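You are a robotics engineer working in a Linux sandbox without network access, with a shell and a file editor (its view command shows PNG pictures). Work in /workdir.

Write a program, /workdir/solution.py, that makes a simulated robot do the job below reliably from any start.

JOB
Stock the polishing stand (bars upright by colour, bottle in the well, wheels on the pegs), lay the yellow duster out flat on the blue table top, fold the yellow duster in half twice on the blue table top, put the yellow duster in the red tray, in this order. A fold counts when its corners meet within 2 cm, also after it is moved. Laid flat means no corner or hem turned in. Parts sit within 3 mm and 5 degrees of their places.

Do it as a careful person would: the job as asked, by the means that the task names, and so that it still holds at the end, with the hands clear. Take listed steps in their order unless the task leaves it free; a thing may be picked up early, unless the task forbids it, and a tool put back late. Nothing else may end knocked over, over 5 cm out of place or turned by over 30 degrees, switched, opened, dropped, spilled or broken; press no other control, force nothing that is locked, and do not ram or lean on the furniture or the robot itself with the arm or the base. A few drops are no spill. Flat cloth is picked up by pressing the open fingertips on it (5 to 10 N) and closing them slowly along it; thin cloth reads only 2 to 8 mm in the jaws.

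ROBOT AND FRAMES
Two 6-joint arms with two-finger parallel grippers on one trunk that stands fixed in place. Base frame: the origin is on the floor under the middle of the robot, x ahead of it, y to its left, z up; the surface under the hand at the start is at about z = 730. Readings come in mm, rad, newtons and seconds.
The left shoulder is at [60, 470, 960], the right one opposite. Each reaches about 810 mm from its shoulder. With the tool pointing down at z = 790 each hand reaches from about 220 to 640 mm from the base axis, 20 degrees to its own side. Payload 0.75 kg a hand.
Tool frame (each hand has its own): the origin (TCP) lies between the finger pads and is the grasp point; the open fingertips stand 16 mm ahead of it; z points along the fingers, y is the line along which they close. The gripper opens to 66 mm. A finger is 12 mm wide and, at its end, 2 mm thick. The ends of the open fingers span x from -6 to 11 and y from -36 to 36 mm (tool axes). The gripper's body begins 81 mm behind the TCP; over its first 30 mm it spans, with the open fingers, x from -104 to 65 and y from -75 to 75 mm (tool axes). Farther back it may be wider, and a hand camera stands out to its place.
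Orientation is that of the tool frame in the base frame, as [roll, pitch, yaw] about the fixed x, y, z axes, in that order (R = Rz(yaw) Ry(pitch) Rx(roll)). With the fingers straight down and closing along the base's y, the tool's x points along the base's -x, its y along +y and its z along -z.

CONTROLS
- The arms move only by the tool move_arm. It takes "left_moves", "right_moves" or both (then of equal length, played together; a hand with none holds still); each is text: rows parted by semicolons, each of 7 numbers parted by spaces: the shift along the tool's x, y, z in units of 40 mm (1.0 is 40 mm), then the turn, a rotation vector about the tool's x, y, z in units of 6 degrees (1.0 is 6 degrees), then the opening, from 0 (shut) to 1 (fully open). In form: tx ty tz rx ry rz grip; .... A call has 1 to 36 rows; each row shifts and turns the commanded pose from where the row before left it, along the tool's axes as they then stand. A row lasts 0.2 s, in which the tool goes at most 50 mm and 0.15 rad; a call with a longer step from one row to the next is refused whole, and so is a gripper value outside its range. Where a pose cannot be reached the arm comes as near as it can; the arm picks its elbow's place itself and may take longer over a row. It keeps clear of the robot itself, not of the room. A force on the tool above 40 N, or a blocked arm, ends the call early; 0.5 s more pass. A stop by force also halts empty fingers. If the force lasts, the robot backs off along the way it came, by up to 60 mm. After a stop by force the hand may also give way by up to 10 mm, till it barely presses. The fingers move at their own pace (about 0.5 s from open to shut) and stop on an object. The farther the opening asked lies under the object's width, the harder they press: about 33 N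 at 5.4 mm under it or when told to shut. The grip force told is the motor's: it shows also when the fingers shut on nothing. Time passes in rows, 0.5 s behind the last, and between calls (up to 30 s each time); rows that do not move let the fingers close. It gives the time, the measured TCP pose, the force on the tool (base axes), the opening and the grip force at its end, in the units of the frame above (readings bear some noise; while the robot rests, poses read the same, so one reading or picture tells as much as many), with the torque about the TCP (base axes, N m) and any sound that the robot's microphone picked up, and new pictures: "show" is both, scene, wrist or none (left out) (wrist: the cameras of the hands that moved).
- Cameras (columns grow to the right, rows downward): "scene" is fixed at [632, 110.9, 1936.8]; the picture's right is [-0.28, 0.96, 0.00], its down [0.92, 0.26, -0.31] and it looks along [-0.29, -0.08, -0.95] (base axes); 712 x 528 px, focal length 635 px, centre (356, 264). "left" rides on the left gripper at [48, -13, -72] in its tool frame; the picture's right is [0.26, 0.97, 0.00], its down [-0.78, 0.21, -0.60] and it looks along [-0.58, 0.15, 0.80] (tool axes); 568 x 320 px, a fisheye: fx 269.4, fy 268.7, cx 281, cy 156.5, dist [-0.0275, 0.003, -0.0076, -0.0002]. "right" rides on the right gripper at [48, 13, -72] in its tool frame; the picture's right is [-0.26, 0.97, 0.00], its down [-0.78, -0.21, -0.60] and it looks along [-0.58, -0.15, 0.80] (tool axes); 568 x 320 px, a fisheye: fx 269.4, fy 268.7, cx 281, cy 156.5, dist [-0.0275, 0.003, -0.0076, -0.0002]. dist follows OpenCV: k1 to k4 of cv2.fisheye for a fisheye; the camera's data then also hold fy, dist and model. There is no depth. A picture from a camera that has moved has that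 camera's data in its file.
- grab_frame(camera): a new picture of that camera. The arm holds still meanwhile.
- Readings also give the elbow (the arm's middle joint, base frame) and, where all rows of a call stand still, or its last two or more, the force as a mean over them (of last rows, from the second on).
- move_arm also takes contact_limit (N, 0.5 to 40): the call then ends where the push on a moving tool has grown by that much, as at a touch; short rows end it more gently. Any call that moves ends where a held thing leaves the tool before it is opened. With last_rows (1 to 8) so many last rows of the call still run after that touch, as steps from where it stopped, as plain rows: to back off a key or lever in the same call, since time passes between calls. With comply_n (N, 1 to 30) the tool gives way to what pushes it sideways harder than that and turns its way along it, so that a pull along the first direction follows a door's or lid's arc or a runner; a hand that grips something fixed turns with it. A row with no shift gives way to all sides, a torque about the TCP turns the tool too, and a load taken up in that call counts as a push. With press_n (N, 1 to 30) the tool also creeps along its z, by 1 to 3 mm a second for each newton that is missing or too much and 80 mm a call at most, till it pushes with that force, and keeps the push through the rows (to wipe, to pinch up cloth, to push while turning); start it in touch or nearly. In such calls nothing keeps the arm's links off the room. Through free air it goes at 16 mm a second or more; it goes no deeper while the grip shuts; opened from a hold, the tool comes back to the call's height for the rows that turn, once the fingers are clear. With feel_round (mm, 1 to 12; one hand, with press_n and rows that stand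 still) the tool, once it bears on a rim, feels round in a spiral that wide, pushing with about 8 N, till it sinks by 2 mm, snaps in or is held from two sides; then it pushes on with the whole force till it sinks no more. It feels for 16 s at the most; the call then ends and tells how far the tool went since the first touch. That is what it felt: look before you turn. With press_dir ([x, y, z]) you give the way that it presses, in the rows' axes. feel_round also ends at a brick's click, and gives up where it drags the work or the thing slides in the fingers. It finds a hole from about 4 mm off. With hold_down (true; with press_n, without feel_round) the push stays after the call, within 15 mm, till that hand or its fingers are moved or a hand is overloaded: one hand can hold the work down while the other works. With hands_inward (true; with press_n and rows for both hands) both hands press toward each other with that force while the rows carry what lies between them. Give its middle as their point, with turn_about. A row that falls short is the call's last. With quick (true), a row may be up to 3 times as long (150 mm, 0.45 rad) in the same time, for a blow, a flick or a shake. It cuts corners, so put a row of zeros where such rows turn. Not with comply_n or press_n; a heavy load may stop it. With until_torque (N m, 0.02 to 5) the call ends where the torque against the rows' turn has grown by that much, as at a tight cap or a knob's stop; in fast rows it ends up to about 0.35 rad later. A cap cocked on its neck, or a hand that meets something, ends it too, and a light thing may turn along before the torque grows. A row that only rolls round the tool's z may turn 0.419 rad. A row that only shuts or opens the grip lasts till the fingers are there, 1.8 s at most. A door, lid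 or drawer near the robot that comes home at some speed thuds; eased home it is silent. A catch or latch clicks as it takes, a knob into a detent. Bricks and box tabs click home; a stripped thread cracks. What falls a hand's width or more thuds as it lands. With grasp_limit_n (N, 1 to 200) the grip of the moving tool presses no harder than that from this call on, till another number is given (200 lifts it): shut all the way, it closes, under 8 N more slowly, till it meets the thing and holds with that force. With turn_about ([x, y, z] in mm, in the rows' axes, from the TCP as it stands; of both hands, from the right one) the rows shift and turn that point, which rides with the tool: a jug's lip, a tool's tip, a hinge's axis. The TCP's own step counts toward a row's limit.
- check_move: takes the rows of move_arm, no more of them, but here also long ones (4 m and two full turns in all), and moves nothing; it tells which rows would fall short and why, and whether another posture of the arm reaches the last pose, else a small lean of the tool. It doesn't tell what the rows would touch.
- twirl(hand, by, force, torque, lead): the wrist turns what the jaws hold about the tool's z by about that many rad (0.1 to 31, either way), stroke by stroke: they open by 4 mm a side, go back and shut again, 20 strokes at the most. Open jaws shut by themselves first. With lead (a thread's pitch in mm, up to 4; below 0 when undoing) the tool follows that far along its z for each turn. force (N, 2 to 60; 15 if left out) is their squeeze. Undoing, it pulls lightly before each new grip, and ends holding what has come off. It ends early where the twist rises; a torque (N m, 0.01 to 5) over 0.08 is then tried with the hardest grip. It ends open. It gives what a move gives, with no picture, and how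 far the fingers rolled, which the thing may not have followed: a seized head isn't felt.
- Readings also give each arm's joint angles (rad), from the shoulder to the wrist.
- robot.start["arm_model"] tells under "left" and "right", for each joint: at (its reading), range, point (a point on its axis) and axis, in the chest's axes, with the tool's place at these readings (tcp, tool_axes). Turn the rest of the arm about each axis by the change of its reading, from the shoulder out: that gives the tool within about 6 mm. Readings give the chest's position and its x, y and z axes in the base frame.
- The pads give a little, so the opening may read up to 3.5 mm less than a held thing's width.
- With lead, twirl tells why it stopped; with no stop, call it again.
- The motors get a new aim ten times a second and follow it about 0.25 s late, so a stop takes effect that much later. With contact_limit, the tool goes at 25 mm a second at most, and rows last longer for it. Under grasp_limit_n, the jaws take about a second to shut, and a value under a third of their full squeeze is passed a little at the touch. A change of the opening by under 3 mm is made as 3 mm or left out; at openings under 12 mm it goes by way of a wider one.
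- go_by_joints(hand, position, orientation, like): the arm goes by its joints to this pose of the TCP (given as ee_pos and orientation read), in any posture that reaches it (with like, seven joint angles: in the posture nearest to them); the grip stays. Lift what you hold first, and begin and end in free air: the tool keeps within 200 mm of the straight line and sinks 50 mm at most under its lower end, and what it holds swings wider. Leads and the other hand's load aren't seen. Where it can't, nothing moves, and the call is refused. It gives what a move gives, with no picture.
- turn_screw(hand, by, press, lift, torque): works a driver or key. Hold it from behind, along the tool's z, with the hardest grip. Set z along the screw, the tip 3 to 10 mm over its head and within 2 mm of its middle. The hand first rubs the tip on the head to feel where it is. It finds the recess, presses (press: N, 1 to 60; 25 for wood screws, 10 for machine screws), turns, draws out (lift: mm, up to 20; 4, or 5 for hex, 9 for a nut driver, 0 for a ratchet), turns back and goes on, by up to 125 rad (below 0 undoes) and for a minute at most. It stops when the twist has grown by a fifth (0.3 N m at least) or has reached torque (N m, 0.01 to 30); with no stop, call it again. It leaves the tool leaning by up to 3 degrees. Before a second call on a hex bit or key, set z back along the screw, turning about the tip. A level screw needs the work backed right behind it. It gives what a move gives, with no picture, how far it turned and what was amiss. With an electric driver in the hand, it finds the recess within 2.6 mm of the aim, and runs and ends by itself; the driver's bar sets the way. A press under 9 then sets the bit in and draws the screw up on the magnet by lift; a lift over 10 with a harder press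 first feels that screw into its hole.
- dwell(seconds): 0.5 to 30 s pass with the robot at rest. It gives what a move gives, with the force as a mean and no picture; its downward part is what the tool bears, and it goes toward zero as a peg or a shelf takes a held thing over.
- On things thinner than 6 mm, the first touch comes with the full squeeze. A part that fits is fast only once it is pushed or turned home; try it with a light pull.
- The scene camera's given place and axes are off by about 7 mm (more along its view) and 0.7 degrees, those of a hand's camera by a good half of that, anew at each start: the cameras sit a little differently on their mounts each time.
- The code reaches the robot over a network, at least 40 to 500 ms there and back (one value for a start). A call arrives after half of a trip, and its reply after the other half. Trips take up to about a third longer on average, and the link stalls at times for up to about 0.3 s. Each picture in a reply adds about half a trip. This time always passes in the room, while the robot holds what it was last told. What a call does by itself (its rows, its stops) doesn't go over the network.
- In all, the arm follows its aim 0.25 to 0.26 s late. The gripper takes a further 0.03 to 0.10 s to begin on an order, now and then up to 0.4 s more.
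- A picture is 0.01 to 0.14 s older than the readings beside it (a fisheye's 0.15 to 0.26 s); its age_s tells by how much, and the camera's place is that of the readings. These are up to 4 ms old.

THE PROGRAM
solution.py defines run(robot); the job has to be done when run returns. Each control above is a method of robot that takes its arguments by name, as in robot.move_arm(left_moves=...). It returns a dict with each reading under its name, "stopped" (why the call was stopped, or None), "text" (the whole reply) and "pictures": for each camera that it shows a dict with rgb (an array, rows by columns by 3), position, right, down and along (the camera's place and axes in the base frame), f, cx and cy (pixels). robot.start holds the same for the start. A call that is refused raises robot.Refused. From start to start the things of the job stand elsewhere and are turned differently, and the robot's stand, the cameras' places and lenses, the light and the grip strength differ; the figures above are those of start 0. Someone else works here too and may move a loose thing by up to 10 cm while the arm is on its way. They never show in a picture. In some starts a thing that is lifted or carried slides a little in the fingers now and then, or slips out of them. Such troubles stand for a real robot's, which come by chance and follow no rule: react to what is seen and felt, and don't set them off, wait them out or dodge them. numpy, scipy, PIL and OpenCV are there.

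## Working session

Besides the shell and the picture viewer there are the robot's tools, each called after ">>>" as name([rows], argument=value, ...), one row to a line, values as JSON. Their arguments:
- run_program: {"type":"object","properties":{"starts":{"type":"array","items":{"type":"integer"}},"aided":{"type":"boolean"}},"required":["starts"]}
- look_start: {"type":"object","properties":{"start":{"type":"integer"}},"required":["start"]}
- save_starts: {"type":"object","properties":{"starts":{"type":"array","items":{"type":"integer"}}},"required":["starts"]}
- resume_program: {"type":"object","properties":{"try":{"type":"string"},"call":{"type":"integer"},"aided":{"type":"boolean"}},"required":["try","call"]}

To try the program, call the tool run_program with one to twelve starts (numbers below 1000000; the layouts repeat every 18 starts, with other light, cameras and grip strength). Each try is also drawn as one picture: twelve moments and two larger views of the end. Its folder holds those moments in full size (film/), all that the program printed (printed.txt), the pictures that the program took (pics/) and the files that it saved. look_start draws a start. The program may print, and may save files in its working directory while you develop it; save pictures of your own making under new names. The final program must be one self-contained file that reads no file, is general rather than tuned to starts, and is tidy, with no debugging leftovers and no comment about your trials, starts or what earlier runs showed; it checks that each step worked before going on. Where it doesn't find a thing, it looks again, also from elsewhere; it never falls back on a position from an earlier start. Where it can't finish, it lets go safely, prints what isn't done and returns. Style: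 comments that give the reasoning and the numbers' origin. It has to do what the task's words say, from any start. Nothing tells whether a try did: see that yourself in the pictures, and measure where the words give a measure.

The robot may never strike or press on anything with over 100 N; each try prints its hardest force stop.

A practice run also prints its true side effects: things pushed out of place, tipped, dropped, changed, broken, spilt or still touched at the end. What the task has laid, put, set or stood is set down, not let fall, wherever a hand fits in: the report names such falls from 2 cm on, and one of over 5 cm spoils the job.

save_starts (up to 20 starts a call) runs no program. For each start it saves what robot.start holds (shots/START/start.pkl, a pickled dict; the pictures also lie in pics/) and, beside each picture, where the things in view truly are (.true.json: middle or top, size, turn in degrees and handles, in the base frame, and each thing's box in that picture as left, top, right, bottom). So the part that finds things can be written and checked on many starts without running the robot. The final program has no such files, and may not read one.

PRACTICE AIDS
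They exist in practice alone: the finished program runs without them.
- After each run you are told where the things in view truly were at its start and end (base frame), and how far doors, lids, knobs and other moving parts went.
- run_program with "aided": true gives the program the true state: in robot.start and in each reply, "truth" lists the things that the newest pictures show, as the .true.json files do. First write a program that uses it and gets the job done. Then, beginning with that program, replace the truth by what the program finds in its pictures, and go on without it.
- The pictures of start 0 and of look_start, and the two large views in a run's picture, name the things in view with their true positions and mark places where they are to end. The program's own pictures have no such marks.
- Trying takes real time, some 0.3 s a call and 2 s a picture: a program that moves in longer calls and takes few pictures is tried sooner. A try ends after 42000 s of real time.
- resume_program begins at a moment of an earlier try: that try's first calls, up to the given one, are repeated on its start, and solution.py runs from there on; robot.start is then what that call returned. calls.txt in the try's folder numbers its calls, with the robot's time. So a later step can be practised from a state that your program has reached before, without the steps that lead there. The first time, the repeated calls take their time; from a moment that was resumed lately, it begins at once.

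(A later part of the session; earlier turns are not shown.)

```bash
cd /workdir && cat src/00_head.py src/10_arm.py && cat dev/main_g.py && cat dev/debug.py
```

```text
"""Stock the polishing stand, spread the duster, fold it twice and put it in the tray.

Lengths are mm, angles rad, poses in the base frame unless a name says otherwise.
"""
import copy
import itertools

import cv2
import numpy as np
from scipy.ndimage import gaussian_filter1d, map_coordinates
from scipy.optimize import least_squares
from scipy.spatial.transform import Rotation

TABLE_Z = 730.0
TABLE_HALF = np.array([240.0, 500.0])
PLATFORM_X, PLATFORM_Z = 182.0, 836.0   # front edge and top of the slab that carries the arms
TIP = 16.0                              # the fingertips stand this far ahead of the TCP
FULL_OPEN = 66.0
UP = np.array([0.0, 0.0, 1.0])
DOWN = np.diag([-1.0, 1.0, -1.0])       # fingers down, closing along y, hand camera on the robot's side
DEG = np.pi / 180


class Failed(Exception):
    """A step could not be done."""


def rot_z(angle):
    c, s = np.cos(angle), np.sin(angle)
    return np.array([[c, -s, 0.0], [s, c, 0.0], [0.0, 0.0, 1.0]])


def rot_y(angle):
    c, s = np.cos(angle), np.sin(angle)
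    return np.array([[c, 0.0, s], [0.0, 1.0, 0.0], [-s, 0.0, c]])


def rot(vector):
    return cv2.Rodrigues(np.asarray(vector, float))[0]


def rotvec(matrix):
    return Rotation.from_matrix(matrix).as_rotvec()


def wrap(angle, period=2 * np.pi):
    return (angle + period / 2) % period - period / 2


def unit(vector):
    return vector / (np.linalg.norm(vector, axis=-1, keepdims=True) + 1e-12)


def norm(vector):
    return np.linalg.norm(vector, axis=-1)


def at(xy, height):
    """The point that lies `height` over the table at xy."""
    return np.array([xy[0], xy[1], TABLE_Z + height])


def hand_turn(yaw, lean=0.0):
    """Tool axes with the jaws level: `lean` swings the fingers from straight down toward heading `yaw`."""
    return rot_z(yaw) @ rot_y(-lean) @ DOWN


class Pose:
    """A rigid placement; `a * b` chains two, `a(points)` carries points into the outer frame."""

    def __init__(self, p=(0.0, 0.0, 0.0), R=np.eye(3)):
        self.p, self.R = np.array(p, float), np.array(R, float)

    def __mul__(self, other):
        return Pose(self(other.p), self.R @ other.R)

    def __call__(self, points):
        return np.asarray(points, float) @ self.R.T + self.p

    def inv(self):
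        return Pose(-self.R.T @ self.p, self.R.T)

    def moved(self, shift, turn=(0.0, 0.0, 0.0)):
        """Shifted, and turned about its own origin, along the outer axes."""
        return Pose(self.p + shift, rot(turn) @ self.R)

    def raised(self, height):
        return Pose(self.p + height * UP, self.R)

    def backed(self, distance):
        """Drawn back along its own z."""
        return Pose(self.p - distance * self.R[:, 2], self.R)

    def toward(self, other, part):
        return self.moved(part * (other.p - self.p), part * rotvec(other.R @ self.R.T))

    @property
    def yaw(self):
        return np.arctan2(self.R[1, 0], self.R[0, 0])


def on_table(x, y, yaw=0.0):
    return Pose((x, y, TABLE_Z), rot_z(yaw))
# ---------------------------------------------------------------- arms

ROW_MM, ROW_RAD = 48.0, 0.145           # just under what a row may do


class Arm:
    """One arm. Its joint angles are taken in the right arm's sense and always with the elbow up."""

    def __init__(self, name, start):
        self.name = name
        model = start["arm_model"][name]
        points, chest = np.array(model["point"]), np.array([0.0, 0.0, start["chest position"][2]])
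        upper = points[3] - points[1]
        self.shoulder = points[1] + chest
        self.upper, self.fore = norm(upper), norm(points[5] - points[3])
        self.hand = norm(np.array(model["tcp"]) - points[5])
        self.crook = np.arctan2(norm(upper[:2]), upper[2]) - model["at"][1]
        ranges = np.delete(np.array(model["range"]), 2, axis=0)
        # Stay off the joints' ends, off the stretched elbow and off the straight wrist.
        self.low = np.maximum(ranges[:, 0] + 0.08, [-9, -9, self.crook + 0.27, -2.0, 0.2, -9])
        self.high = np.minimum(ranges[:, 1] - 0.06, [9, 9, 2.75, 2.0, 9, 9])
        self.senses = np.where([1, 0, 0, 1, 0, 1], -np.sign(self.shoulder[1]), 1)      # the left arm is the mirror image
        self.offset = np.zeros(6)       # true joint angles less their readings, found by calibration
        self.side = np.zeros(6)         # the way each joint last moved, -1 to 1
        self.slack = np.zeros(3)        # how far the aim lies inside what the hand presses on
        self.aim_R = DOWN.copy()        # rows are given in the commanded axes; they start straight down
        self.opening = FULL_OPEN
        self.read(start)

    def read(self, reply):
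        turn = Rotation.from_euler("xyz", reply[self.name + "_orientation"]).as_matrix()
        self.read_pose = Pose(reply[self.name + "_ee_pos"], turn)
        self.read_q = self.solve(self.read_pose)
        self.strayed = np.abs(np.delete(reply[self.name + "_joint angles"], 2) * self.senses - self.read_q).max() > 0.4
        self.width = reply[self.name + "_width"]
        self.force = np.array(reply[self.name + "_contact_force"])

    @property
    def q(self):
        return self.read_q + self.offset

    @property
    def pose(self):
        return self.forward(self.q)

    def joints_at(self, q):
        """Elbow and wrist."""
        heading = rot_z(q[0])
        elbow = self.shoulder + heading @ rot_y(q[1] + self.crook)[:, 2] * self.upper
        return elbow, elbow + heading @ rot_y(q[1] + q[2])[:, 2] * self.fore

    def forward(self, q):
        R = rot_z(q[0]) @ rot_y(q[1] + q[2]) @ rot_z(q[3]) @ rot_y(q[4]) @ rot_z(q[5])
        return Pose(self.joints_at(q)[1] + self.hand * R[:, 2], R)

    def solve(self, pose):
        """Joint angles for a tool pose; beyond its reach the arm comes out stretched."""
        w = pose.p - self.hand * pose.R[:, 2] - self.shoulder
        cos_bend = (w @ w - self.upper ** 2 - self.fore ** 2) / (2 * self.upper * self.fore)
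        bend = np.arccos(np.clip(cos_bend, -1, 1))
        slope = np.arctan2(np.hypot(w[0], w[1]), w[2])
        slope -= np.arctan2(self.fore * np.sin(bend), self.upper + self.fore * np.cos(bend))
        heading = np.arctan2(w[1], w[0])
        M = (rot_z(heading) @ rot_y(slope + bend)).T @ pose.R
        return np.array([heading, slope - self.crook, bend + self.crook, np.arctan2(M[1, 2], M[0, 2]),
                         np.arccos(np.clip(M[2, 2], -1, 1)), np.arctan2(M[2, 1], -M[2, 0])])

    def room(self, pose):
        """How far the joint nearest to its limit stays off it; below zero the pose is out of reach."""
        q = self.solve(pose)
        return min((q - self.low).min(), (self.high - q).min())

    def play(self, q):
        """How far friction leaves each joint behind its aim: half the gap between the step responses
        in the two directions. It grows with the load, so at the shoulder with the wrist's reach."""
        reach = norm((self.joints_at(q)[1] - self.shoulder)[:2])
        return np.array([2.2, 2.5 + 0.028 * reach, 4.0, 2.0, 2.0, 1.0]) * 1e-3

    def find_aim(self):
        """Reckon the commanded axes anew, since stops change them. Parked, the hand droops 22 mrad from them."""
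        self.aim_R = rot(-0.022 * rot_z(self.q[0])[:, 1]) @ self.forward(self.read_q + self.play(self.q) * self.side).R

    def aims(self, path):
        """Poses to command so that the true hand runs through `path`, friction allowed for."""
        last, side = self.q, self.side.copy()
        poses, sides = [self.forward(self.read_q + self.play(last) * side).moved(self.slack)], [side]
        for pose in path:
            q = np.clip(self.solve(pose), self.low - 0.05, self.high + 0.05)
            side = np.clip(side + (q - last) / 1e-3, -1, 1)     # a step of 2 mrad counts as a reversal
            poses.append(self.forward(q - self.offset + self.play(q) * side))
            sides.append(side)
            last = q
        return poses, sides

    def swing(self, goal, here=None, speed=34.0):
        """A path through free air: the TCP on a straight line, the wrist unwinding as its joints must."""
        here = here or self.pose
        q0, q1 = self.solve(here), self.solve(goal)

        def along(part):
            by_joints = self.forward(q0 + part * (q1 - q0))
            return Pose(here.p + part * (goal.p - here.p), by_joints.R)

        steps = [along(part) for part in np.linspace(0, 1, 9)]
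        if min(self.room(pose) for pose in steps[1:-1]) < min(0.0, self.room(here)):
            def along(part):
                return self.forward(q0 + part * (q1 - q0))
            steps = [along(part) for part in np.linspace(0, 1, 9)]
        return [along(part) for part in eased(rows_needed(steps, speed))]


def rows_needed(poses, speed):
    pairs = list(zip(poses, poses[1:]))
    return max(sum(norm(b.p - a.p) for a, b in pairs) / speed,
               sum(norm(rotvec(b.R @ a.R.T)) for a, b in pairs) / 0.11)


def eased(rows):
    """Fractions of a way that takes `rows` rows at full speed, with a soft start and stop."""
    count = int(np.ceil(rows + (1.5 if rows > 1 else 0.5)))
    index = np.arange(count) + 0.5
    pace = np.minimum(1.0, np.minimum(index, count - index) / 1.5)
    return np.cumsum(pace) / pace.sum()


def line(start, goal, speed=30.0):
    """A straight path, `speed` mm a row at the most."""
    return [start.toward(goal, part) for part in eased(rows_needed([start, goal], speed))]


def through(poses, speed=30.0):
    return [pose for a, b in zip(poses, poses[1:]) for pose in line(a, b, speed)]


class Mover:
    """Plays paths of true tool poses on the robot."""

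    def __init__(self, robot):
        self.robot = robot
        self.left, self.right = Arm("left", robot.start), Arm("right", robot.start)
        self.arms = (self.left, self.right)

    def other(self, arm):
        return self.left if arm is self.right else self.right

    def play(self, paths, openings=None, pressing=False, **options):
        """Run {arm: poses}. `openings` gives an arm one width, or one for each pose.

        With `pressing` the path ends against something. Returns why the robot stopped, or None.
        """
        count = max(len(path) for path in paths.values())
        tracks = {}
        for arm, path in paths.items():
            widths = list(np.atleast_1d((openings or {}).get(arm, arm.opening)))
            widths += widths[-1:] * (count - len(widths))
            tracks[arm] = (*arm.aims(list(path) + [path[-1]] * (count - len(path))), widths)
        rows = {arm: [] for arm in paths}
        for i in range(count):
            pieces = max(max(norm(aims[i + 1].p - aims[i].p) / ROW_MM,
                             norm(rotvec(aims[i + 1].R @ aims[i].R.T)) / ROW_RAD)
                         for aims, _, _ in tracks.values())
            pieces = int(pieces / (3 if options.get("quick") else 1)) + 1
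            for arm, (aims, sides, widths) in tracks.items():
                step = ((aims[i + 1].p - aims[i].p) / pieces, rotvec(aims[i + 1].R @ aims[i].R.T) / pieces)
                rows[arm] += [(*step, widths[i], sides[i + 1])] * pieces
        stopped = None
        for first in range(0, len(next(iter(rows.values()))), 36):
            stopped = self.send({arm: rows[arm][first:first + 36] for arm in paths}, options)
            if stopped:
                break
        for arm, path in paths.items():
            short = path[-1].p[2] - arm.pose.p[2]
            arm.slack = min(0.0, short) * UP if pressing and not stopped else np.zeros(3)
        return stopped

    def send(self, rows, options):
        texts, turns = {}, {}
        for arm, steps in rows.items():
            R, lines, turns[arm] = arm.aim_R, [], []
            for shift, turn, width, _ in steps:
                numbers = [*(R.T @ shift / 40), *(R.T @ turn / (6 * DEG)), np.clip(width / FULL_OPEN, 0, 1)]
                lines.append(" ".join("%.5f" % number for number in numbers))
                R = rot(turn) @ R
                turns[arm].append(R)
            texts[arm.name + "_moves"] = ";".join(lines)
        reply = self.robot.move_arm(**texts, **options)
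        for arm in self.arms:
            arm.read(reply)
        for arm, steps in rows.items():
            done = -1
            if reply["stopped"]:
                words = reply["stopped"].replace(":", " ").replace(",", " ").split()
                numbers = [int(b) for a, b in zip(words, words[1:]) if a == "row" and b.isdigit()]
                done = min(numbers[0], len(steps)) - 1 if numbers else -1
            arm.aim_R, arm.opening, arm.side = turns[arm][done], steps[done][2], steps[done][3]
            if "measured" in (reply["stopped"] or "") or norm(rotvec(arm.aim_R @ arm.read_pose.R.T)) > 5 * DEG:
                arm.aim_R = arm.read_pose.R     # the robot has taken its aim back to where it stands
        return reply["stopped"]

    def regain_posture(self, arm, goal):
        """Bring an arm whose elbow or wrist has flipped over to a goal in free air, in the posture that all plans assume."""
        q = arm.solve(goal)
        try:
            arm.read(self.robot.go_by_joints(hand=arm.name, position=goal.p.tolist(), like=np.insert(q * arm.senses, 2, 0).tolist(),
                                             orientation=Rotation.from_matrix(goal.R).as_euler("xyz").tolist()))
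        except self.robot.Refused:
            return
        arm.aim_R, arm.slack = goal.R, np.zeros(3)

    def go(self, arm, *goals, speed=30.0, opening=None, **options):
        """Straight lines through the goals."""
        openings = None if opening is None else {arm: opening}
        return self.play({arm: through([arm.pose, *goals], speed)}, openings, **options)

    def hold_still(self, openings, rows=1, **options):
        """Rows without motion, in which the fingers go to {arm: width, or one width for each row}."""
        steps = {arm: [(np.zeros(3), np.zeros(3), width, arm.side) for width in np.resize(widths, rows)]
                 for arm, widths in openings.items()}
        return self.send(steps, options)

    def press(self, arm, force, way):
        """Creep straight down, by about `way` mm, till the hand pushes with `force`."""
        rows = min(36, int(max(0.0, way) / 3.2) + 4)        # through the air it creeps 16 mm a second
        self.play({arm: [arm.pose.raised(-1.5)] * rows}, pressing=True,
                  press_n=force, press_dir=list(arm.aim_R.T @ -UP))

    def settle(self, goals, within=1.2, tries=3):
        """Correct what friction has left between the hands and their goals."""
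        for _ in range(tries):
            off = {arm: [goal] for arm, goal in goals.items()
                   if norm((arm.pose.p - goal.p) * [1, 1, 0.5]) > within}
            if not off:
                return
            self.play(off)
import resource
PEEK = False
LIMIT = 25 * 60
_next = Spreader.next_move
def _limited(self, *a):
    if time.time() - _STATE['w0'] > LIMIT: raise Failed('time')
    return _next(self, *a)
Spreader.next_move = _limited
K['spy'] = True
def run(robot):
    path = resumed(robot)
    w = restore(Folder, robot, path) if path else Folder(Spy(robot))
    try:
        if not path:
            w.calibrate(); w.find_tray(w.look()); note('STOCKED', see_to_stand(w)); checkpoint(w)
        while not w.fold_and_stow(w.spread()):
            c = w.duster()
            if c.frame()[2].max() < 180:
                if not w.in_tray(c): w.into_tray(c); rel(w, 'into_tray')
                break
        note('STAND', see_to_stand(w), 'RSS', resource.getrusage(0).ru_maxrss // 1024)
    except Exception:
        note(traceback.format_exc())
import pickle, time, traceback
np.set_printoptions(suppress=True, precision=1, linewidth=220)
_OUT = open('out.txt', 'w')
_STATE = {'n': 0, 't': 0, 'log': [], 'w0': time.time()}
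def note(*words):
    print('[%d %.0fs %.0fw]' % (_STATE['n'], _STATE['t'], time.time() - _STATE['w0']), *[('%.2f' % w if isinstance(w, float) else w) for w in words], file=_OUT, flush=True)
class Spy:
    def __init__(s, robot): s.r = robot; s.start = robot.start; s.Refused = robot.Refused; s.truth = robot.start.get('truth')
    def __getattr__(s, name):
        def call(**k):
            r = getattr(s.r, name)(**k); _STATE['n'] += 1; _STATE['t'] = r.get('time', _STATE['t'])
            if r.get('truth'): s.truth = r['truth']
            s.last = r
            if r.get('stopped'): note('STOP', r['stopped'][:70])
            ex = [l for l in r['text'].split('\n') if not l.startswith(('time', 'left_', 'right_', 'chest', 'left joints', 'right joints', 'taken', 'stopped', 'stops so far'))]
            if ex: note('TEXT', ' / '.join(ex)[:200])
            return r
        return call
_look = World.look
def _spy_look(self, arm=None):
    v = _look(self, arm)
    d = dict(rgb=v.rgb.astype(np.uint8), lens=v.lens.__dict__, p=v.pose.p, R=v.pose.R, clear=np.packbits(v.clear), ref=v.reference, name=arm.name if arm else 'scene',
             truth=getattr(self.robot, 'truth', None), hands={a.name: (a.pose.p, a.pose.R, a.width) for a in self.arms}, given={k: self.given[k] + self.errors[k] for k in ('stand', 'table') if k in self.given})
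    pickle.dump(d, open('v%03d.pkl' % _STATE['n'], 'wb'))
    v.number = _STATE['n']
    return v
World.look = _spy_look
def save_world(w, f='world.pkl'):
    pickle.dump(dict(errors=w.errors, given={k: (v.p, v.R) if isinstance(v, Pose) else v for k, v in w.given.items()}, refs=w.references), open(f, 'wb'))
class _P(pickle.Pickler):
    def persistent_id(s, o):
        if isinstance(o, Pose): return ('Pose', o.p, o.R)
        if isinstance(o, Part): return ('Part', o.colour, o.pose.p, o.pose.R)
        if isinstance(o, Arm): return ('Arm', o.name)
        if isinstance(o, (View, Matches, Spy)): return ('none',)
        return None
def checkpoint(w, tag=''):
    note('CHECKPOINT', tag)
    d = {k: v for k, v in w.__dict__.items() if k not in ('robot', 'sightings', 'left', 'right', 'arms')}
    _P(open('ck%03d.pkl' % _STATE['n'], 'wb')).dump(dict(w=d, arms={a.name: a.__dict__ for a in w.arms}, n=_STATE['n'], truth=w.robot.truth))
def restore(cls, robot, path):
    w = cls.__new__(cls); w.robot = Spy(robot); w.left = Arm.__new__(Arm); w.right = Arm.__new__(Arm); w.arms = (w.left, w.right); w.sightings = []
    class U(pickle.Unpickler):
        def persistent_load(s, i): return Pose(i[1], i[2]) if i[0] == 'Pose' else getattr(w, i[1]) if i[0] == 'Arm' else Part(i[1], Pose(i[2], i[3])) if i[0] == 'Part' else None
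    d = U(open(path, 'rb')).load(); w.__dict__.update(d['w'])
    for k, v in d['arms'].items(): getattr(w, k).__dict__.update(v)
    for a in w.arms: a.senses = np.where([1, 0, 0, 1, 0, 1], -np.sign(a.shoulder[1]), 1); a.strayed = False
    _STATE['n'] = d['n']
    if not w.robot.truth: w.robot.truth = d['truth']
    return w
def resumed(robot):
    """The checkpoint, of those named in dev/resume.txt, that fits the state in which this run begins."""
    if robot.start['time'] < 0.5: return None
    class U(pickle.Unpickler):
        def persistent_load(s, i): return i
    def miss(path):
        d = U(open(path, 'rb')).load()
        return sum(norm(d['arms'][n]['read_pose'][1] - robot.start[n + '_ee_pos']) for n in ('left', 'right'))
    paths = ['/workdir/runs/' + l.strip() for l in open('/workdir/dev/resume.txt') if l.strip()]
    best = min(paths, key=miss); note('resumed', best, miss(best))
    return best
def true(w, name): return [t for t in (w.robot.truth or []) if t['name'] == name]
def cloth_truth(w, tag=''):
    if tag in ('tent', 'sheet', 'laid') or tag.endswith('!'): w.look()
    t = true(w, 'yellow duster')
    if not t: note(tag, 'no cloth truth'); return None
    c = np.array(t[0]['own_corners']); c[:, 2] -= 730
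    note(tag, 'CLOTH', c.astype(int).tolist(), 'top', t[0]['top_z'] - 730, 'open', t[0].get('lies_open'))
    return c
def report(w, tag, cloth, ok=None):
    t = true(w, 'yellow duster'); m, ahead, size = cloth.frame()
    words = [np.round(size), 'short %d' % cloth.shortfalls().max(), 'fill %.3f' % (cloth.area / size.prod()), round(angle_of(ahead) / DEG), ok]
    if t:
        t = t[0]; c = np.array(t['own_corners']) - (0, 0, 730)
        local = np.c_[(c[:, :2] - m) @ np.array([ahead, left_of(ahead)]).T, c[:, 2]]
        gaps = [(round(norm(c[i] - c[j])), round(norm((c[i] - c[j])[:2]))) for i in range(4) for j in range(i) if norm(c[i] - c[j]) < 120]
        words = [np.round(local).astype(int).tolist(), 'top', round(t['top_z'] - 730), 'GAP', gaps if len(gaps) < 3 else np.max(gaps, 0)] + words
    note('=', tag, *words); note('LAYERS', tag, layers(w)); checkpoint(w)
    if PEEK and tag in ('fold_second', 'into_tray') and size.max() < 190:
        survey(w, cloth, tag); w.park()
PEEK = False
```

```bash
cd /workdir && cat src/50_stock.py src/45_room.py
```

```text
# ---------------------------------------------------------------- stocking the stand

SYMMETRIES = {"bar": [np.eye(3), np.diag([-1, -1, 1]), np.diag([1, -1, -1]), np.diag([-1, 1, -1])],
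              "bottle": [rot_z(k * 15 * DEG) for k in range(24)]}
SYMMETRIES["wheel"] = SYMMETRIES["bottle"]
# N. The plastic bottle gets a light grip; a wheel needs a firm one, or the peg's top tips it in the jaws.
SQUEEZE = {"bar": 28.0, "bottle": 20.0, "wheel": 40.0}


class Grip:
    """A way to hold a kind of part: `tool` is the tool's pose in the part's frame."""

    def __init__(self, kind, heading, lean):
        # The fingers cross the part's axis at `cross` and end `beyond` it: high on a bar and clear of
        # the rack, on the bottle's straight side, and with 3 mm to spare under them on a wheel.
        cross, beyond = {"bar": (23.0, 12.0), "bottle": (2.0, 12.0), "wheel": (1.5, 5.5)}[kind]
        if lean < -40 * DEG:
            beyond = 5.0                # these grips are for a fallen part, which lies low
        R = hand_turn(heading, lean)
        self.tool = Pose(cross * UP + R @ (-TIP_X, 0, beyond - TIP), R)
        self.width = np.ptp(SHAPES[kind] @ R[:, 1])
        self.opening = min(FULL_OPEN, self.width + 16)
        self.square = abs(np.sin(2 * heading)) < 0.1


# Leaning forward lengthens the reach. A fallen part is stood up by leaning from +42 to -48 degrees.
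LEANS = np.radians([0, 8, 16, 24, 31, 37, 42, 46, 50, -12, -24, -36, -48, -62, -76, -90])
# Where a bar's faces can't be got at, it is taken across a diagonal and moved into the open.
DIAGONAL = np.arctan2(11, 17)
GRIPS = {kind: [Grip(kind, heading, lean) for lean in LEANS for heading in headings]
         for kind, headings in (("bar", (0, np.pi / 2, DIAGONAL, -DIAGONAL)), ("bottle", [0]), ("wheel", [0]))}


def hovering(tool, height):
    """The tool drawn back along the fingers till their tips are so high over the table."""
    tips = tool((TIP_X, 0, TIP))[2] - TABLE_Z
    return tool.backed(max(0.0, height - tips) / -tool.R[2, 2])


class Seat:
    """A part's place. `rim` is how far over it the part meets the pocket, well or peg."""

    def __init__(self, colour, pose, rim=0.0):
        self.colour, self.pose, self.rim = colour, pose, rim


class Stocker(Pilot):

    def tag_colours(self):
        """The colour of each pocket's tag."""
        order = max(itertools.permutations(range(3)), key=lambda order: self.tag_votes[range(3), order].sum())
        return [BAR_COLOURS[k] for k in order]

    def seats(self):
        """Bars, bottle, wheels. The far seats come first, so that no filled one is in the hand's way."""
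        def seat(colour, xy, top):
            return Seat(colour, self.stand * Pose((*xy, PLATE_TOP - SHAPES[KINDS[colour]][:, 2].min())), top - PLATE_TOP)

        def far_first(seats):
            return sorted(seats, key=lambda seat: -norm(seat.pose.p - self.right.shoulder))

        return (far_first([seat(colour, pocket, RACK_TOP) for colour, pocket in zip(self.tag_colours(), POCKETS)])
                + [seat("red", WELL, RACK_TOP)] + far_first([seat("grey", peg, PEG_TOP) for peg in PEGS]))

    def merit(self, arm, tool, opening, underside, columns):
        """How well a hand fits at a pose, and the gap that it leaves to other things; None if it can't be there."""
        if abs(tool.R[2, 1]) > 0.2 or tool.R[2, 2] > -0.55 or arm.room(tool) < 0:
            return None
        hover = hovering(tool, FLIGHT)
        room = min(arm.room(pose) for pose in (tool, hover, tool.raised(FLIGHT)))
        points = hand_points(opening)
        floor = np.maximum(underside, TABLE_Z + PLATE_TOP * self.on_stand(tool(points), 1))
        if room < 0 or (tool(points)[:, 2] - floor).min() < 2 or tool(HAND_BODY)[:, 2].min() < underside + 12:
            return None
        gap = min(columns.clearance(pose(points)) for pose in (tool, tool.toward(hover, 0.5), hover))
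        q = arm.solve(tool)
        lean = np.arccos(min(1.0, -tool.R[2, 2]))
        return min(gap, 14) + 30 * min(room, 0.2) - 7 * lean - 2 * abs(q[3]) - 1.5 * abs(q[5]), gap

    def holds(self, part, pose, spare, least, among=None):
        """For each arm and grip, or for those `among`, the best tool pose at a part's pose, with a gap of at least `least`."""
        columns, best = self.obstacles(part), {}
        underside = pose(SHAPES[part.kind])[:, 2].min()
        for (arm, grip), turn in itertools.product(among or itertools.product(self.arms, GRIPS[part.kind]), SYMMETRIES[part.kind]):
            tool = pose * Pose(R=turn) * grip.tool
            merit = self.merit(arm, tool, min(grip.width + spare, FULL_OPEN), underside, columns)
            if merit and merit[1] >= least and merit[0] > best.get((arm, grip), (-99,))[0]:
                best[arm, grip] = merit[0], tool
        return best

    def free_spots(self, part):
        """Places on the table where a part can be set down to be taken anew, the roomiest nearby first."""
        columns, spots = self.obstacles(part), []
        for x, y in itertools.product(range(-190, 120, 40), range(-440, 200, 40)):
            spot = self.table((x, y, 0))
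            gap = min(columns.clearance(spot[None]), norm(self.heap - spot).min(initial=999))
            if gap > 55 and not self.on_stand(spot, 45) and norm(spot - self.tray.p) > TRAY_HALF:
                spots.append((min(gap, 110) - 0.08 * norm(spot - part.pose.p), spot[:2]))
        return [spot for _, spot in sorted(spots, key=lambda pair: -pair[0])[:30]]

    def plan(self, part, seat):
        """The next carry on the way to the seat: arm, grip, the tool's pose at both ends, and the goal."""
        def carry(picks, puts, goal):
            common = [key for key in picks if key in puts and (key[1].square or goal is not seat)]
            if common:
                key = max(common, key=lambda key: picks[key][0] + puts[key][0] + 30 * key[1].square)
                return (*key, picks[key][1], puts[key][1], goal)
            return None

        for least in (7.0, 2.0):
            picks, finals = self.holds(part, part.pose, 16, least), self.holds(part, seat.pose, 8, least)
            if carry(picks, finals, seat):
                return carry(picks, finals, seat)
            # No one grip suits both ends: go by way of a free spot, turning the part or standing it up.
            yaws = self.stand.yaw + np.radians((0, 90, 45, 135) if part.kind == "bar" else [0])
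            spots = self.free_spots(part) if picks and finals else []
            for spot, yaw in itertools.product(spots, yaws):
                stop = Seat(part.colour, resting(part.kind, *spot, yaw))
                first = carry(picks, self.holds(part, stop.pose, 16, 10.0, picks), stop)
                if first and carry(self.holds(part, stop.pose, 16, 10.0, finals), finals, seat):
                    return first
            for spot in [] if part.upright else spots:
                standing = self.holds(part, resting(part.kind, *spot), 16, 10.0)
                for yaw in np.radians(range(0, 360, 45)) if standing else ():
                    stop = Seat(part.colour, Pose(at(spot, part.pose.p[2] - TABLE_Z), rot_z(yaw) @ part.pose.R))
                    first = carry(picks, self.holds(part, stop.pose, 16, 10.0, picks), stop)
                    if first and carry(self.holds(part, stop.pose, 16, 10.0, standing), standing, stop):
                        return first
        return None

    def inspect(self, spot):
        """Look at a spot of the table with the nearer hand's camera."""
        arm = min(self.arms, key=lambda arm: norm(arm.shoulder - spot))
        for yaw, lean in ((0, 0), (0, 25), (70, 0), (-70, 0), (130, 0), (-130, 0)):
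            pose = self.viewpoint(arm, spot, np.arctan2(*(spot - arm.shoulder)[1::-1]) + yaw * DEG, lean * DEG, 200)
            if pose:
                self.park(self.other(arm))
                self.fly(arm, pose, opening=FULL_OPEN)
                self.notice(self.look(arm))
                return

    def search(self, colour, closely):
        """Look for loose parts of a colour: from above, then with the hands out of the way, then with them."""
        def found():
            return [part for part in self.loose if part.colour == colour]

        self.notice(self.look())
        if not found():
            self.park()
            self.notice(self.look())
        for y, x in itertools.product(range(-400, 401, 160), (-150, 60)):
            if not found():
                self.inspect(self.table((x, y, 0)))
        for part in found():
            if closely or not part.upright:     # from above, a fallen part and a standing one may look alike
                self.inspect(part.pose.p)
        return found()

    def pick(self, arm, part, grip, tool):
        """Take a part. Returns it as last seen, or None if it isn't where the plan had it or isn't gripped."""
        self.park(self.other(arm))
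        top = part.points[:, 2].max() - TABLE_Z
        self.fly(arm, hovering(tool, FLIGHT + 10), opening=FULL_OPEN)
        for height in (top + 14, 0):
            view = self.look(arm)
            near = [new for new in (self.notice(view) if height else []) if new.colour == part.colour
                    and norm(new.pose.p - part.pose.p) < 15]
            seen = near[0] if near else tracked(view, part)
            turns = [rotvec(seen.pose.R @ turn @ part.pose.R.T) for turn in SYMMETRIES[part.kind]] if seen else [UP]
            turn = min(turns, key=norm) * (part.kind == "bar" or not part.upright)
            self.loose = [other for other in self.loose if other is not part and other is not seen] + [seen] * bool(seen)
            if not seen or norm(turn) > 15 * DEG:
                note("pick: not seen or turned", part.colour, turn)
                self.go(arm, hovering(tool, FLIGHT + 10))
                return None
            note("pick: seen", part.colour, seen.match, seen.pose.p - part.pose.p, turn[2] / DEG)
            turn = rot_z(turn[2])
            tool, part = Pose(seen.pose.p + turn @ (tool.p - part.pose.p), turn @ tool.R), seen
            if height:
                self.go(arm, hovering(tool, height), speed=15, opening=grip.opening)
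        self.go(arm, tool.backed(8), speed=10)
        self.go(arm, tool, speed=5)
        self.hold_still({arm: 0}, 2, grasp_limit_n=SQUEEZE[part.kind])
        note("pick: shut", arm.width, grip.width, arm.pose.p - tool.p)
        if not (-7 if grip.square else -25) < arm.width - grip.width < 2.5:
            self.hold_still({arm: grip.opening})
            self.go(arm, hovering(tool, FLIGHT + 10), speed=15)
            return None
        return part

    def held_pose(self, view, part, held):
        """Where the part sits in the tool frame, given where it last sat; None if the picture doesn't tell.

        Between the jaws it can slide along the tool's x and z, and turn about y.
        """
        view, hand, shape = copy.copy(view), view.arm.pose, COLOURED[part.kind]
        view.clear = view.clear.copy()
        for colour, (_, y) in zip(self.tag_colours(), POCKETS):
            if colour == part.colour:   # the tag would pass for a piece of the bar
                view.cover(self.stand(box_points(*TAG_X, y - TAG_HALF, y + TAG_HALF, RACK_TOP, RACK_TOP)), 6)

        def slid(start):
            return lambda v: hand * Pose(v[:3], rot(v[3:])) * start

        def spread(mm, degrees):
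            return mm, 0.7, mm, 0.7 * DEG, degrees * DEG, 0.7 * DEG

        down = -hand.R[2] * (1, 0, 1)
        starts = [Pose(slide * down + (x, 0, 0), rot_y(turn * DEG)) * held for slide, x, turn in
                  ((0, 0, 0), (5, 0, 0), (11, 0, 0), (3, 5, 0), (0, -5, 0), (-7, 0, 0), (18, 0, 0), (26, 0, 0), (2, 0, 10), (2, 0, -10))]
        near = grown(view.silhouette(hand(held(SHAPES[part.kind]))), 50) & view.clear
        outlines = [Outline(view, blob) for blob, _ in itertools.islice(patches(view, part.colour, near), int(part.kind != "wheel"))]
        starts[1:1] = [hand.inv() * outline.fit(shape, slid(held), spread(10, 15)) for outline in outlines]
        best, score = None, 0.35
        for start in starts:
            pose, share = sharpened(view, part.kind, slid(start), spread(3, 2), (7, 4, 2, 2))
            # Edges of the background can fit a pose as well, so a larger change has to fit better.
            sits = hand.inv() * pose
            share -= min(0.15, norm(sits.p - held.p) / 80 + norm(rotvec(sits.R @ held.R.T)) / 2)
            if share > score and all(outline.match(pose(shape)) > 0.7 for outline in outlines):
                best, score = sits, share
            if score > 0.7:
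                break
        note("held", score, best and (best.p - held.p, rotvec(best.R @ held.R.T) / DEG))
        return best

    def stand_shift(self, view, hidden):
        """What carries the stand from its calibrated place to where this picture has it."""
        for body in [hidden] + [part.points for part in self.seated + self.loose]:
            view.cover(body, 4)
        guess = self.seen_from(view, "stand")
        x, hits, sought = fit_edges(view, STAND_EDGES, lambda x: guess.moved(x[:3], x[3:]),
                                    [2.0] * 3 + [0.3 * DEG] * 3, (6, 4, 2, 2))
        note("stand shift", hits, sought, x[:3], x[3:] / DEG)
        if hits < max(25, 0.5 * sought):
            return Pose()
        return view.pose * guess.moved(x[:3], x[3:]).inv() * self.stand.inv()

    def lower(self, arm, tool, rim):
        """Take the held part down to where the tool is at `tool`. True if it gets there."""
        def over():
            return arm.pose.p[2] - tool.p[2]

        def aside():
            return norm((arm.pose.p - tool.p)[:2])

        # Each call starts from the measured pose, so short steps take out the joints' lag. They all
        # go down: after a step up the shoulder would stick while the wrist swings the part outward.
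        self.go(arm, tool.raised(rim + 15), speed=10)
        while over() > rim + 4.5 and arm.width > 10:
            before = over()
            if self.play({arm: [tool.raised(before - 4.0)]}) or (over() > before - 0.3 and arm.force[2] > 20):
                return False
        note("entry", arm.pose.p - tool.raised(rim).p)
        if aside() > 5 or arm.width < 10:
            return False
        self.press(arm, 4, over())
        if over() > rim - 6 > 0 and aside() < 4 and arm.width > 10:
            self.hold_still({arm: 0}, 3, press_n=5, press_dir=list(arm.aim_R.T @ -UP), feel_round=4)
            note("felt", arm.pose.p - tool.p)
        if 2.5 < over() < max(rim - 6, 10) and arm.width > 10:
            self.press(arm, 10, over())
        note("down", arm.pose.p - tool.p)
        return over() < max(5.0, 0.3 * rim) and aside() < 6 and arm.width > 10

    def refuge(self, arm, part, held):
        """A place to set the held part down: upright in a free spot, else back where it came from."""
        columns = self.obstacles()
        for spot, yaw in itertools.product(self.free_spots(part), np.radians(range(0, 360, 30))):
            pose = resting(part.kind, *spot, yaw)
            merit = self.merit(arm, pose * held.inv(), FULL_OPEN, TABLE_Z, columns)
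            if merit and merit[1] > 5 and arm.room(pose * held.inv()) > 0.05:
                return Seat(part.colour, pose)
        return Seat(part.colour, part.pose)

    def put(self, arm, part, grip, tool, seat):
        """Carry the part just gripped to a seat and leave it there. False if it has to be found anew."""
        held, aim = grip.tool.inv(), tool * grip.tool.inv()
        shape = SHAPES[part.kind]
        held = Pose(arm.pose.inv()(part.pose.p) * (1, 0, 1), held.R)
        self.loose = [other for other in self.loose if other is not part]
        # Straight up, unless something stands so close that the part is better drawn out along the fingers.
        here, columns = arm.pose, self.obstacles()
        gaps = [columns.clearance(pose(held(shape))) for pose in (here.raised(30), here.backed(30))]
        self.go(arm, here.raised(FLIGHT) if gaps[0] > min(8.0, gaps[1]) else here.backed(FLIGHT), speed=20)
        for tries_left in range(5, -1, -1):
            # A part that has turned in the jaws may have put its seat out of reach.
            if tries_left == 1 or arm.room(aim * held.inv()) < -0.04:
                seat = self.refuge(arm, part, held)
                aim = seat.pose
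            # From back along the fingers the camera has both the part and the stand in view.
            tool = aim * held.inv()
            if arm.width > 10:
                self.fly(arm, tool.backed((seat.rim + 32) / -tool.R[2, 2]), held(shape))
            if arm.width < 10:
                note("dropped")
                self.hold_still({arm: FULL_OPEN})
                self.park(arm)
                return False
            view = self.look(arm)
            held = self.held_pose(view, part, held) or held
            shift = self.stand_shift(view, arm.pose(held(shape))) if seat.rim else Pose()
            tool = shift * aim * held.inv()
            if tries_left and arm.room(aim * held.inv()) < -0.04:
                continue
            self.go(arm, Pose(at(tool.p, arm.pose.p[2] - TABLE_Z), tool.R), speed=15)
            if self.lower(arm, tool, seat.rim) or not tries_left:
                break
            self.go(arm, tool.raised(seat.rim + 32), speed=10)
        self.hold_still({arm: min(FULL_OPEN, grip.width + (8 if seat.rim else 16))}, 2)
        self.go(arm, hovering(tool, aim(shape)[:, 2].max() - TABLE_Z + 20), speed=10)
        self.go(arm, hovering(tool, FLIGHT + 10), opening=FULL_OPEN)
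        placed = Part(part.colour, aim)
        if seat.rim and tracked(self.look(arm), Part(part.colour, shift * aim)):
            self.seated.append(placed)
            return True
        if not seat.rim:
            self.loose.append(placed)
        return False

    def fill(self, seat):
        """Bring a part to its seat. False if none can be got at, or none stays there."""
        trouble = False
        for _ in range(8):
            plans = [(part, self.plan(part, seat)) for part in self.search(seat.colour, trouble)]
            plans = [(part, plan) for part, plan in plans if plan]
            if not plans and trouble:
                break
            trouble = True
            if not plans:
                continue
            part, (arm, grip, pick, put, goal) = max(plans, key=lambda pair: pair[1][4] is seat)
            note("PLAN", part.colour, part.pose.p, arm.name, "lean", np.arccos(-pick.R[2, 2]) / DEG, "width", grip.width, "direct", goal is seat)
            part = self.pick(arm, part, grip, pick)
            if part and self.put(arm, part, grip, put, goal):
                return True
        return False

    def empty_seats(self):
        return [seat for seat in self.seats() if all(norm(part.pose.p - seat.pose.p) > 10 for part in self.seated)]

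    def check_stand(self):
        """Forget the seated parts that no close picture shows at their places."""
        missing = self.seated
        for yaw, lean in ((0, 0), (50, 10), (-45, 0), (25, 30), (80, 25), (10, -20)):
            pose = self.viewpoint(self.right, self.stand.p, yaw * DEG, lean * DEG, 170)
            if missing and pose:
                self.fly(self.right, pose, opening=FULL_OPEN)
                view = self.look(self.right)
                missing = [part for part in missing if not tracked(view, part)]
        note("STAND MISSING", [part.colour for part in missing])
        self.seated = [part for part in self.seated if part not in missing]

    def stock(self):
        """Fill the empty seats, and make sure that all parts sit in the end."""
        for _ in range(3):
            # A fallen part may be hemmed in by others, so its seat is tried again whenever another is filled.
            for _ in self.seats():
                if not any(self.fill(seat) for seat in self.empty_seats()):
                    break
            self.check_stand()
            self.park()
            if not self.empty_seats():
                return
        raise Failed("the stand lacks: " + ", ".join(KINDS[seat.colour] for seat in self.empty_seats()))
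# ---------------------------------------------------------------- keeping the hand clear

TIP_X = 3.4                             # the middle of the fingertips along the tool's x
FLIGHT = 105.0                          # over the table; the tallest thing, the bottle in its well, is 86


def spaced(*ranges):
    return np.array(list(itertools.product(*(np.linspace(a, b, int((b - a) / 14) + 2) if b > a else [a]
                                             for a, b in ranges))))


# The gripper's body as described, and a box round the camera.
HAND_BODY = np.vstack([spaced((-104, 65), (-75, 75), (-81, -81)), spaced((30, 72), (-34, 34), (-61, -61)),
                       spaced((72, 72), (-34, 34), (-110, -75)), spaced((65, 65), (-75, 75), (-125, -95)),
                       spaced((-104, -104), (-40, 40), (-125, -95)), spaced((45, 45), (-40, 40), (-200, -140))])


def hand_points(width):
    """Points on the hand in the tool frame. The fingers widen and thicken from their tips on."""
    fingers = [(x, side * (width / 2 + out), TIP - up) for up in range(0, 76, 6) for side in (-1, 1)
               for x in (-1.4 - 0.19 * up, 8.2 + 0.15 * up) for out in (0.0, 2 + 0.6 * up)]
    return np.vstack([fingers, HAND_BODY])


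class Columns:
    """Obstacles as upright columns: (pose, half sizes, rounding, top over the table) each."""

    def __init__(self, columns):
        self.middles = np.array([pose.p[:2] for pose, *_ in columns])
        self.turns = np.exp(-1j * np.array([pose.yaw for pose, *_ in columns]))
        self.halves, self.radii, self.tops = (np.array([column[k] for column in columns], float) for k in (1, 2, 3))

    def clearance(self, points):
        local = ((points[:, None, :2] - self.middles) @ (1, 1j)) * self.turns
        dx, dy = np.abs(local.real) - self.halves[:, 0], np.abs(local.imag) - self.halves[:, 1]
        aside = np.hypot(dx.clip(0), dy.clip(0)) + np.maximum(dx, dy).clip(None, 0) - self.radii
        over = points[:, 2:] - TABLE_Z - self.tops
        return (np.hypot(aside.clip(0), over.clip(0)) + np.maximum(aside, over).clip(None, 0)).min()


class Pilot(Finder):
    """Moves the hands between the things."""

    def obstacles(self, but=None):
        stand = self.stand
        columns = [(on_table(PLATFORM_X - 500, 0), (500, 590), 0, PLATFORM_Z - TABLE_Z),
                   (self.table * Pose((TABLE_HALF[0] + 470, 0, 0)), (500, 2000), 0, 2000),    # the wall's rails
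                   (stand * Pose((np.mean(RACK[:2]), np.mean(RACK[2:]), 0)),
                    (np.ptp(RACK[:2]) / 2, np.ptp(RACK[2:]) / 2), 0, RACK_TOP),
                   (stand * Pose((*WELL, 0)), (0, 0), WELL_RADIUS, RACK_TOP)]
        columns += [(stand * Pose((*peg, 0)), (0, 0), 5, PEG_TOP) for peg in PEGS]
        columns += [(self.tray * Pose(R=rot_z(k * np.pi / 2)) * Pose((TRAY_HALF - 3, 0, 0)), (3, TRAY_HALF), 0, TRAY_RIM)
                    for k in range(4)]
        for part in self.loose + self.seated:
            if part is but:
                continue
            top = part.points[:, 2].max() - TABLE_Z
            if part.upright and part.kind != "bar":
                columns.append((part.pose, (0, 0), SHAPES[part.kind][:, 0].max(), top))
            else:
                (x, y), size, angle = cv2.minAreaRect(part.points[:, :2].astype(np.float32))
                columns.append((on_table(x, y, angle * DEG), np.divide(size, 2), 0, top))
        return Columns(columns)

    def fly(self, arm, goal, load=np.zeros((0, 3)), opening=None, but=None):
        """Swing to a goal, by the lowest arc that keeps the hand and its load (tool frame) clear."""
        columns, here = self.obstacles(but), arm.pose
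        points = np.vstack([hand_points(max(arm.width, opening or 0)), load])
        enough = min(15.0, columns.clearance(here(points)) - 3, columns.clearance(goal(points)) - 3)
        ways = []
        for height in (0, FLIGHT + 10, FLIGHT + 50, FLIGHT + 100):
            a, b = (pose.raised(max(0.0, TABLE_Z + height - pose(points)[:, 2].min())) for pose in (here, goal))
            path = (line(here, a) if a.p[2] > here.p[2] else []) + arm.swing(b, a)
            path += line(b, goal) if b.p[2] > goal.p[2] else []
            ways.append((min(columns.clearance(pose(points)) for pose in path), path))
            if ways[-1][0] > enough:
                break
        return self.play({arm: max(ways, key=lambda way: way[0])[1]}, None if opening is None else {arm: opening})
```

```bash
cd /workdir && ls runs | sed 's/_.*//' | sort -n | uniq | tail -30 | tr '\n' ' '; df -h . | tail -1; grep -H "= into_tray" runs/1[4-6][0-9]_*/out.txt | sed -E 's/runs\/([0-9]+_[a-z0-9_]+)\/out.txt:\[([0-9]+) [^]]*\] = into_tray .* top/\1 \2 top/' | awk '{print}' | cut -c1-130 | tail -70
```

```text
137 138 139 140 141 142 143 144 145 146 147 148 149 150 151 152 153 154 155 156 157 158 159 160 161 162 163 164 165 166 /dev/vda        252G   19G   64G  23% /
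142_start72 393 top 27 GAP [31 29] [153. 152.] short 17 fill 0.985 0 True
142_start74 483 top 28 GAP [31 31] [148. 151.] short 12 fill 0.997 -4 True
142_start84 562 top 30 GAP [16 11] [147. 149.] short 4 fill 0.999 0 True
142_start97 391 top 29 GAP [25 24] [155. 153.] short 17 fill 0.988 3 True
163_start108 317 top 28 GAP [23 21] [147. 149.] short 7 fill 0.998 -1 True
163_start109 275 top 22 GAP [15 14] [148. 148.] short 6 fill 0.999 3 True
163_start109 440 top 31 GAP [29 27] [144. 151.] short 5 fill 0.998 1 True
163_start109 641 top 35 GAP [25 24] [146. 153.] short 12 fill 0.986 1 True
163_start110 437 top 32 GAP [34 29] [146. 148.] short 9 fill 0.994 -3 True
163_start112 289 top 34 GAP [28 28] [149. 145.] short 9 fill 0.998 1 True
163_start112 529 top 34 GAP [111 111] [148. 158.] short 15 fill 1.019 -11 False
163_start112 723 top 29 GAP [50 44] [146. 150.] short 9 fill 0.993 1 True
163_start113 311 top 23 GAP [13 12] [147. 149.] short 10 fill 0.997 1 True
163_start113 563 top 33 GAP [23 19] [151. 151.] short 16 fill 0.976 -3 True
163_start113 689 top 28 GAP [102 101] [146. 160.] short 8 fill 1.002 -5 False
163_start115 322 top 29 GAP [21 20] [149. 153.] short 9 fill 0.988 -4 True
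163_start115 551 top 33 GAP [25 22] [147. 149.] short 10 fill 0.993 -2 True
163_start115 694 top 32 GAP [33 29] [147. 151.] short 5 fill 0.998 -2 True
163_start116 372 top 27 GAP [31 31] [148. 158.] short 7 fill 0.995 -1 False
163_start118 628 top 34 GAP [58 53] [145. 145.] short 9 fill 0.997 -4 True
163_start120 475 top 26 GAP [21 17] [151. 151.] short 12 fill 0.993 0 True
163_start120 682 top 29 GAP [34 31] [148. 148.] short 7 fill 0.995 1 True
163_start121 258 top 26 GAP [29 28] [146. 159.] short 9 fill 0.999 3 False
163_start123 293 top 30 GAP [19 19] [148. 146.] short 5 fill 0.995 -2 True
163_start123 478 top 26 GAP [16 15] [148. 148.] short 4 fill 0.998 5 True
164_start126 291 top 35 GAP [16 16] [147. 141.] short 15 fill 0.975 -4 True
164_start128 363 top 26 GAP [19 15] [154. 150.] short 13 fill 0.988 5 None
164_start129 380 top 45 GAP [(109, 109), (85, 78)] [146. 161.] short 8 fill 0.993 1 False
164_start132 294 top 24 GAP [12 11] [147. 147.] short 5 fill 0.999 -2 False
164_start132 307 top 24 GAP [11 11] [147. 147.] short 5 fill 1.000 -2 False
164_start132 319 top 24 GAP [12 11] [147. 147.] short 5 fill 1.000 -4 False
164_start132 331 top 24 GAP [11 11] [147. 147.] short 5 fill 1.000 -4 False
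164_start134 347 top 26 GAP [28 28] [152. 148.] short 8 fill 0.996 0 True
164_start138 351 top 23 GAP [21 20] [147. 149.] short 7 fill 0.996 0 True
165_start144 296 top 30 GAP [73 73] [146. 160.] short 8 fill 0.984 -7 False
165_start146 377 top 23 GAP [14 10] [147. 150.] short 7 fill 1.000 -1 True
165_start151 341 top 28 GAP [17 17] [148. 152.] short 7 fill 0.991 -2 True
165_start157 262 top 38 GAP [20 18] [147. 153.] short 12 fill 0.983 3 True
165_start158 385 top 33 GAP [40 40] [144. 156.] short 12 fill 0.998 4 False
166_start163 322 top 27 GAP [18  9] [147. 147.] short 10 fill 0.994 -1 True
166_start170 318 top 28 GAP [27 21] [147. 148.] short 8 fill 1.000 4 True
166_start176 336 top 29 GAP [33 26] [156. 151.] short 16 fill 0.983 -2 None
```

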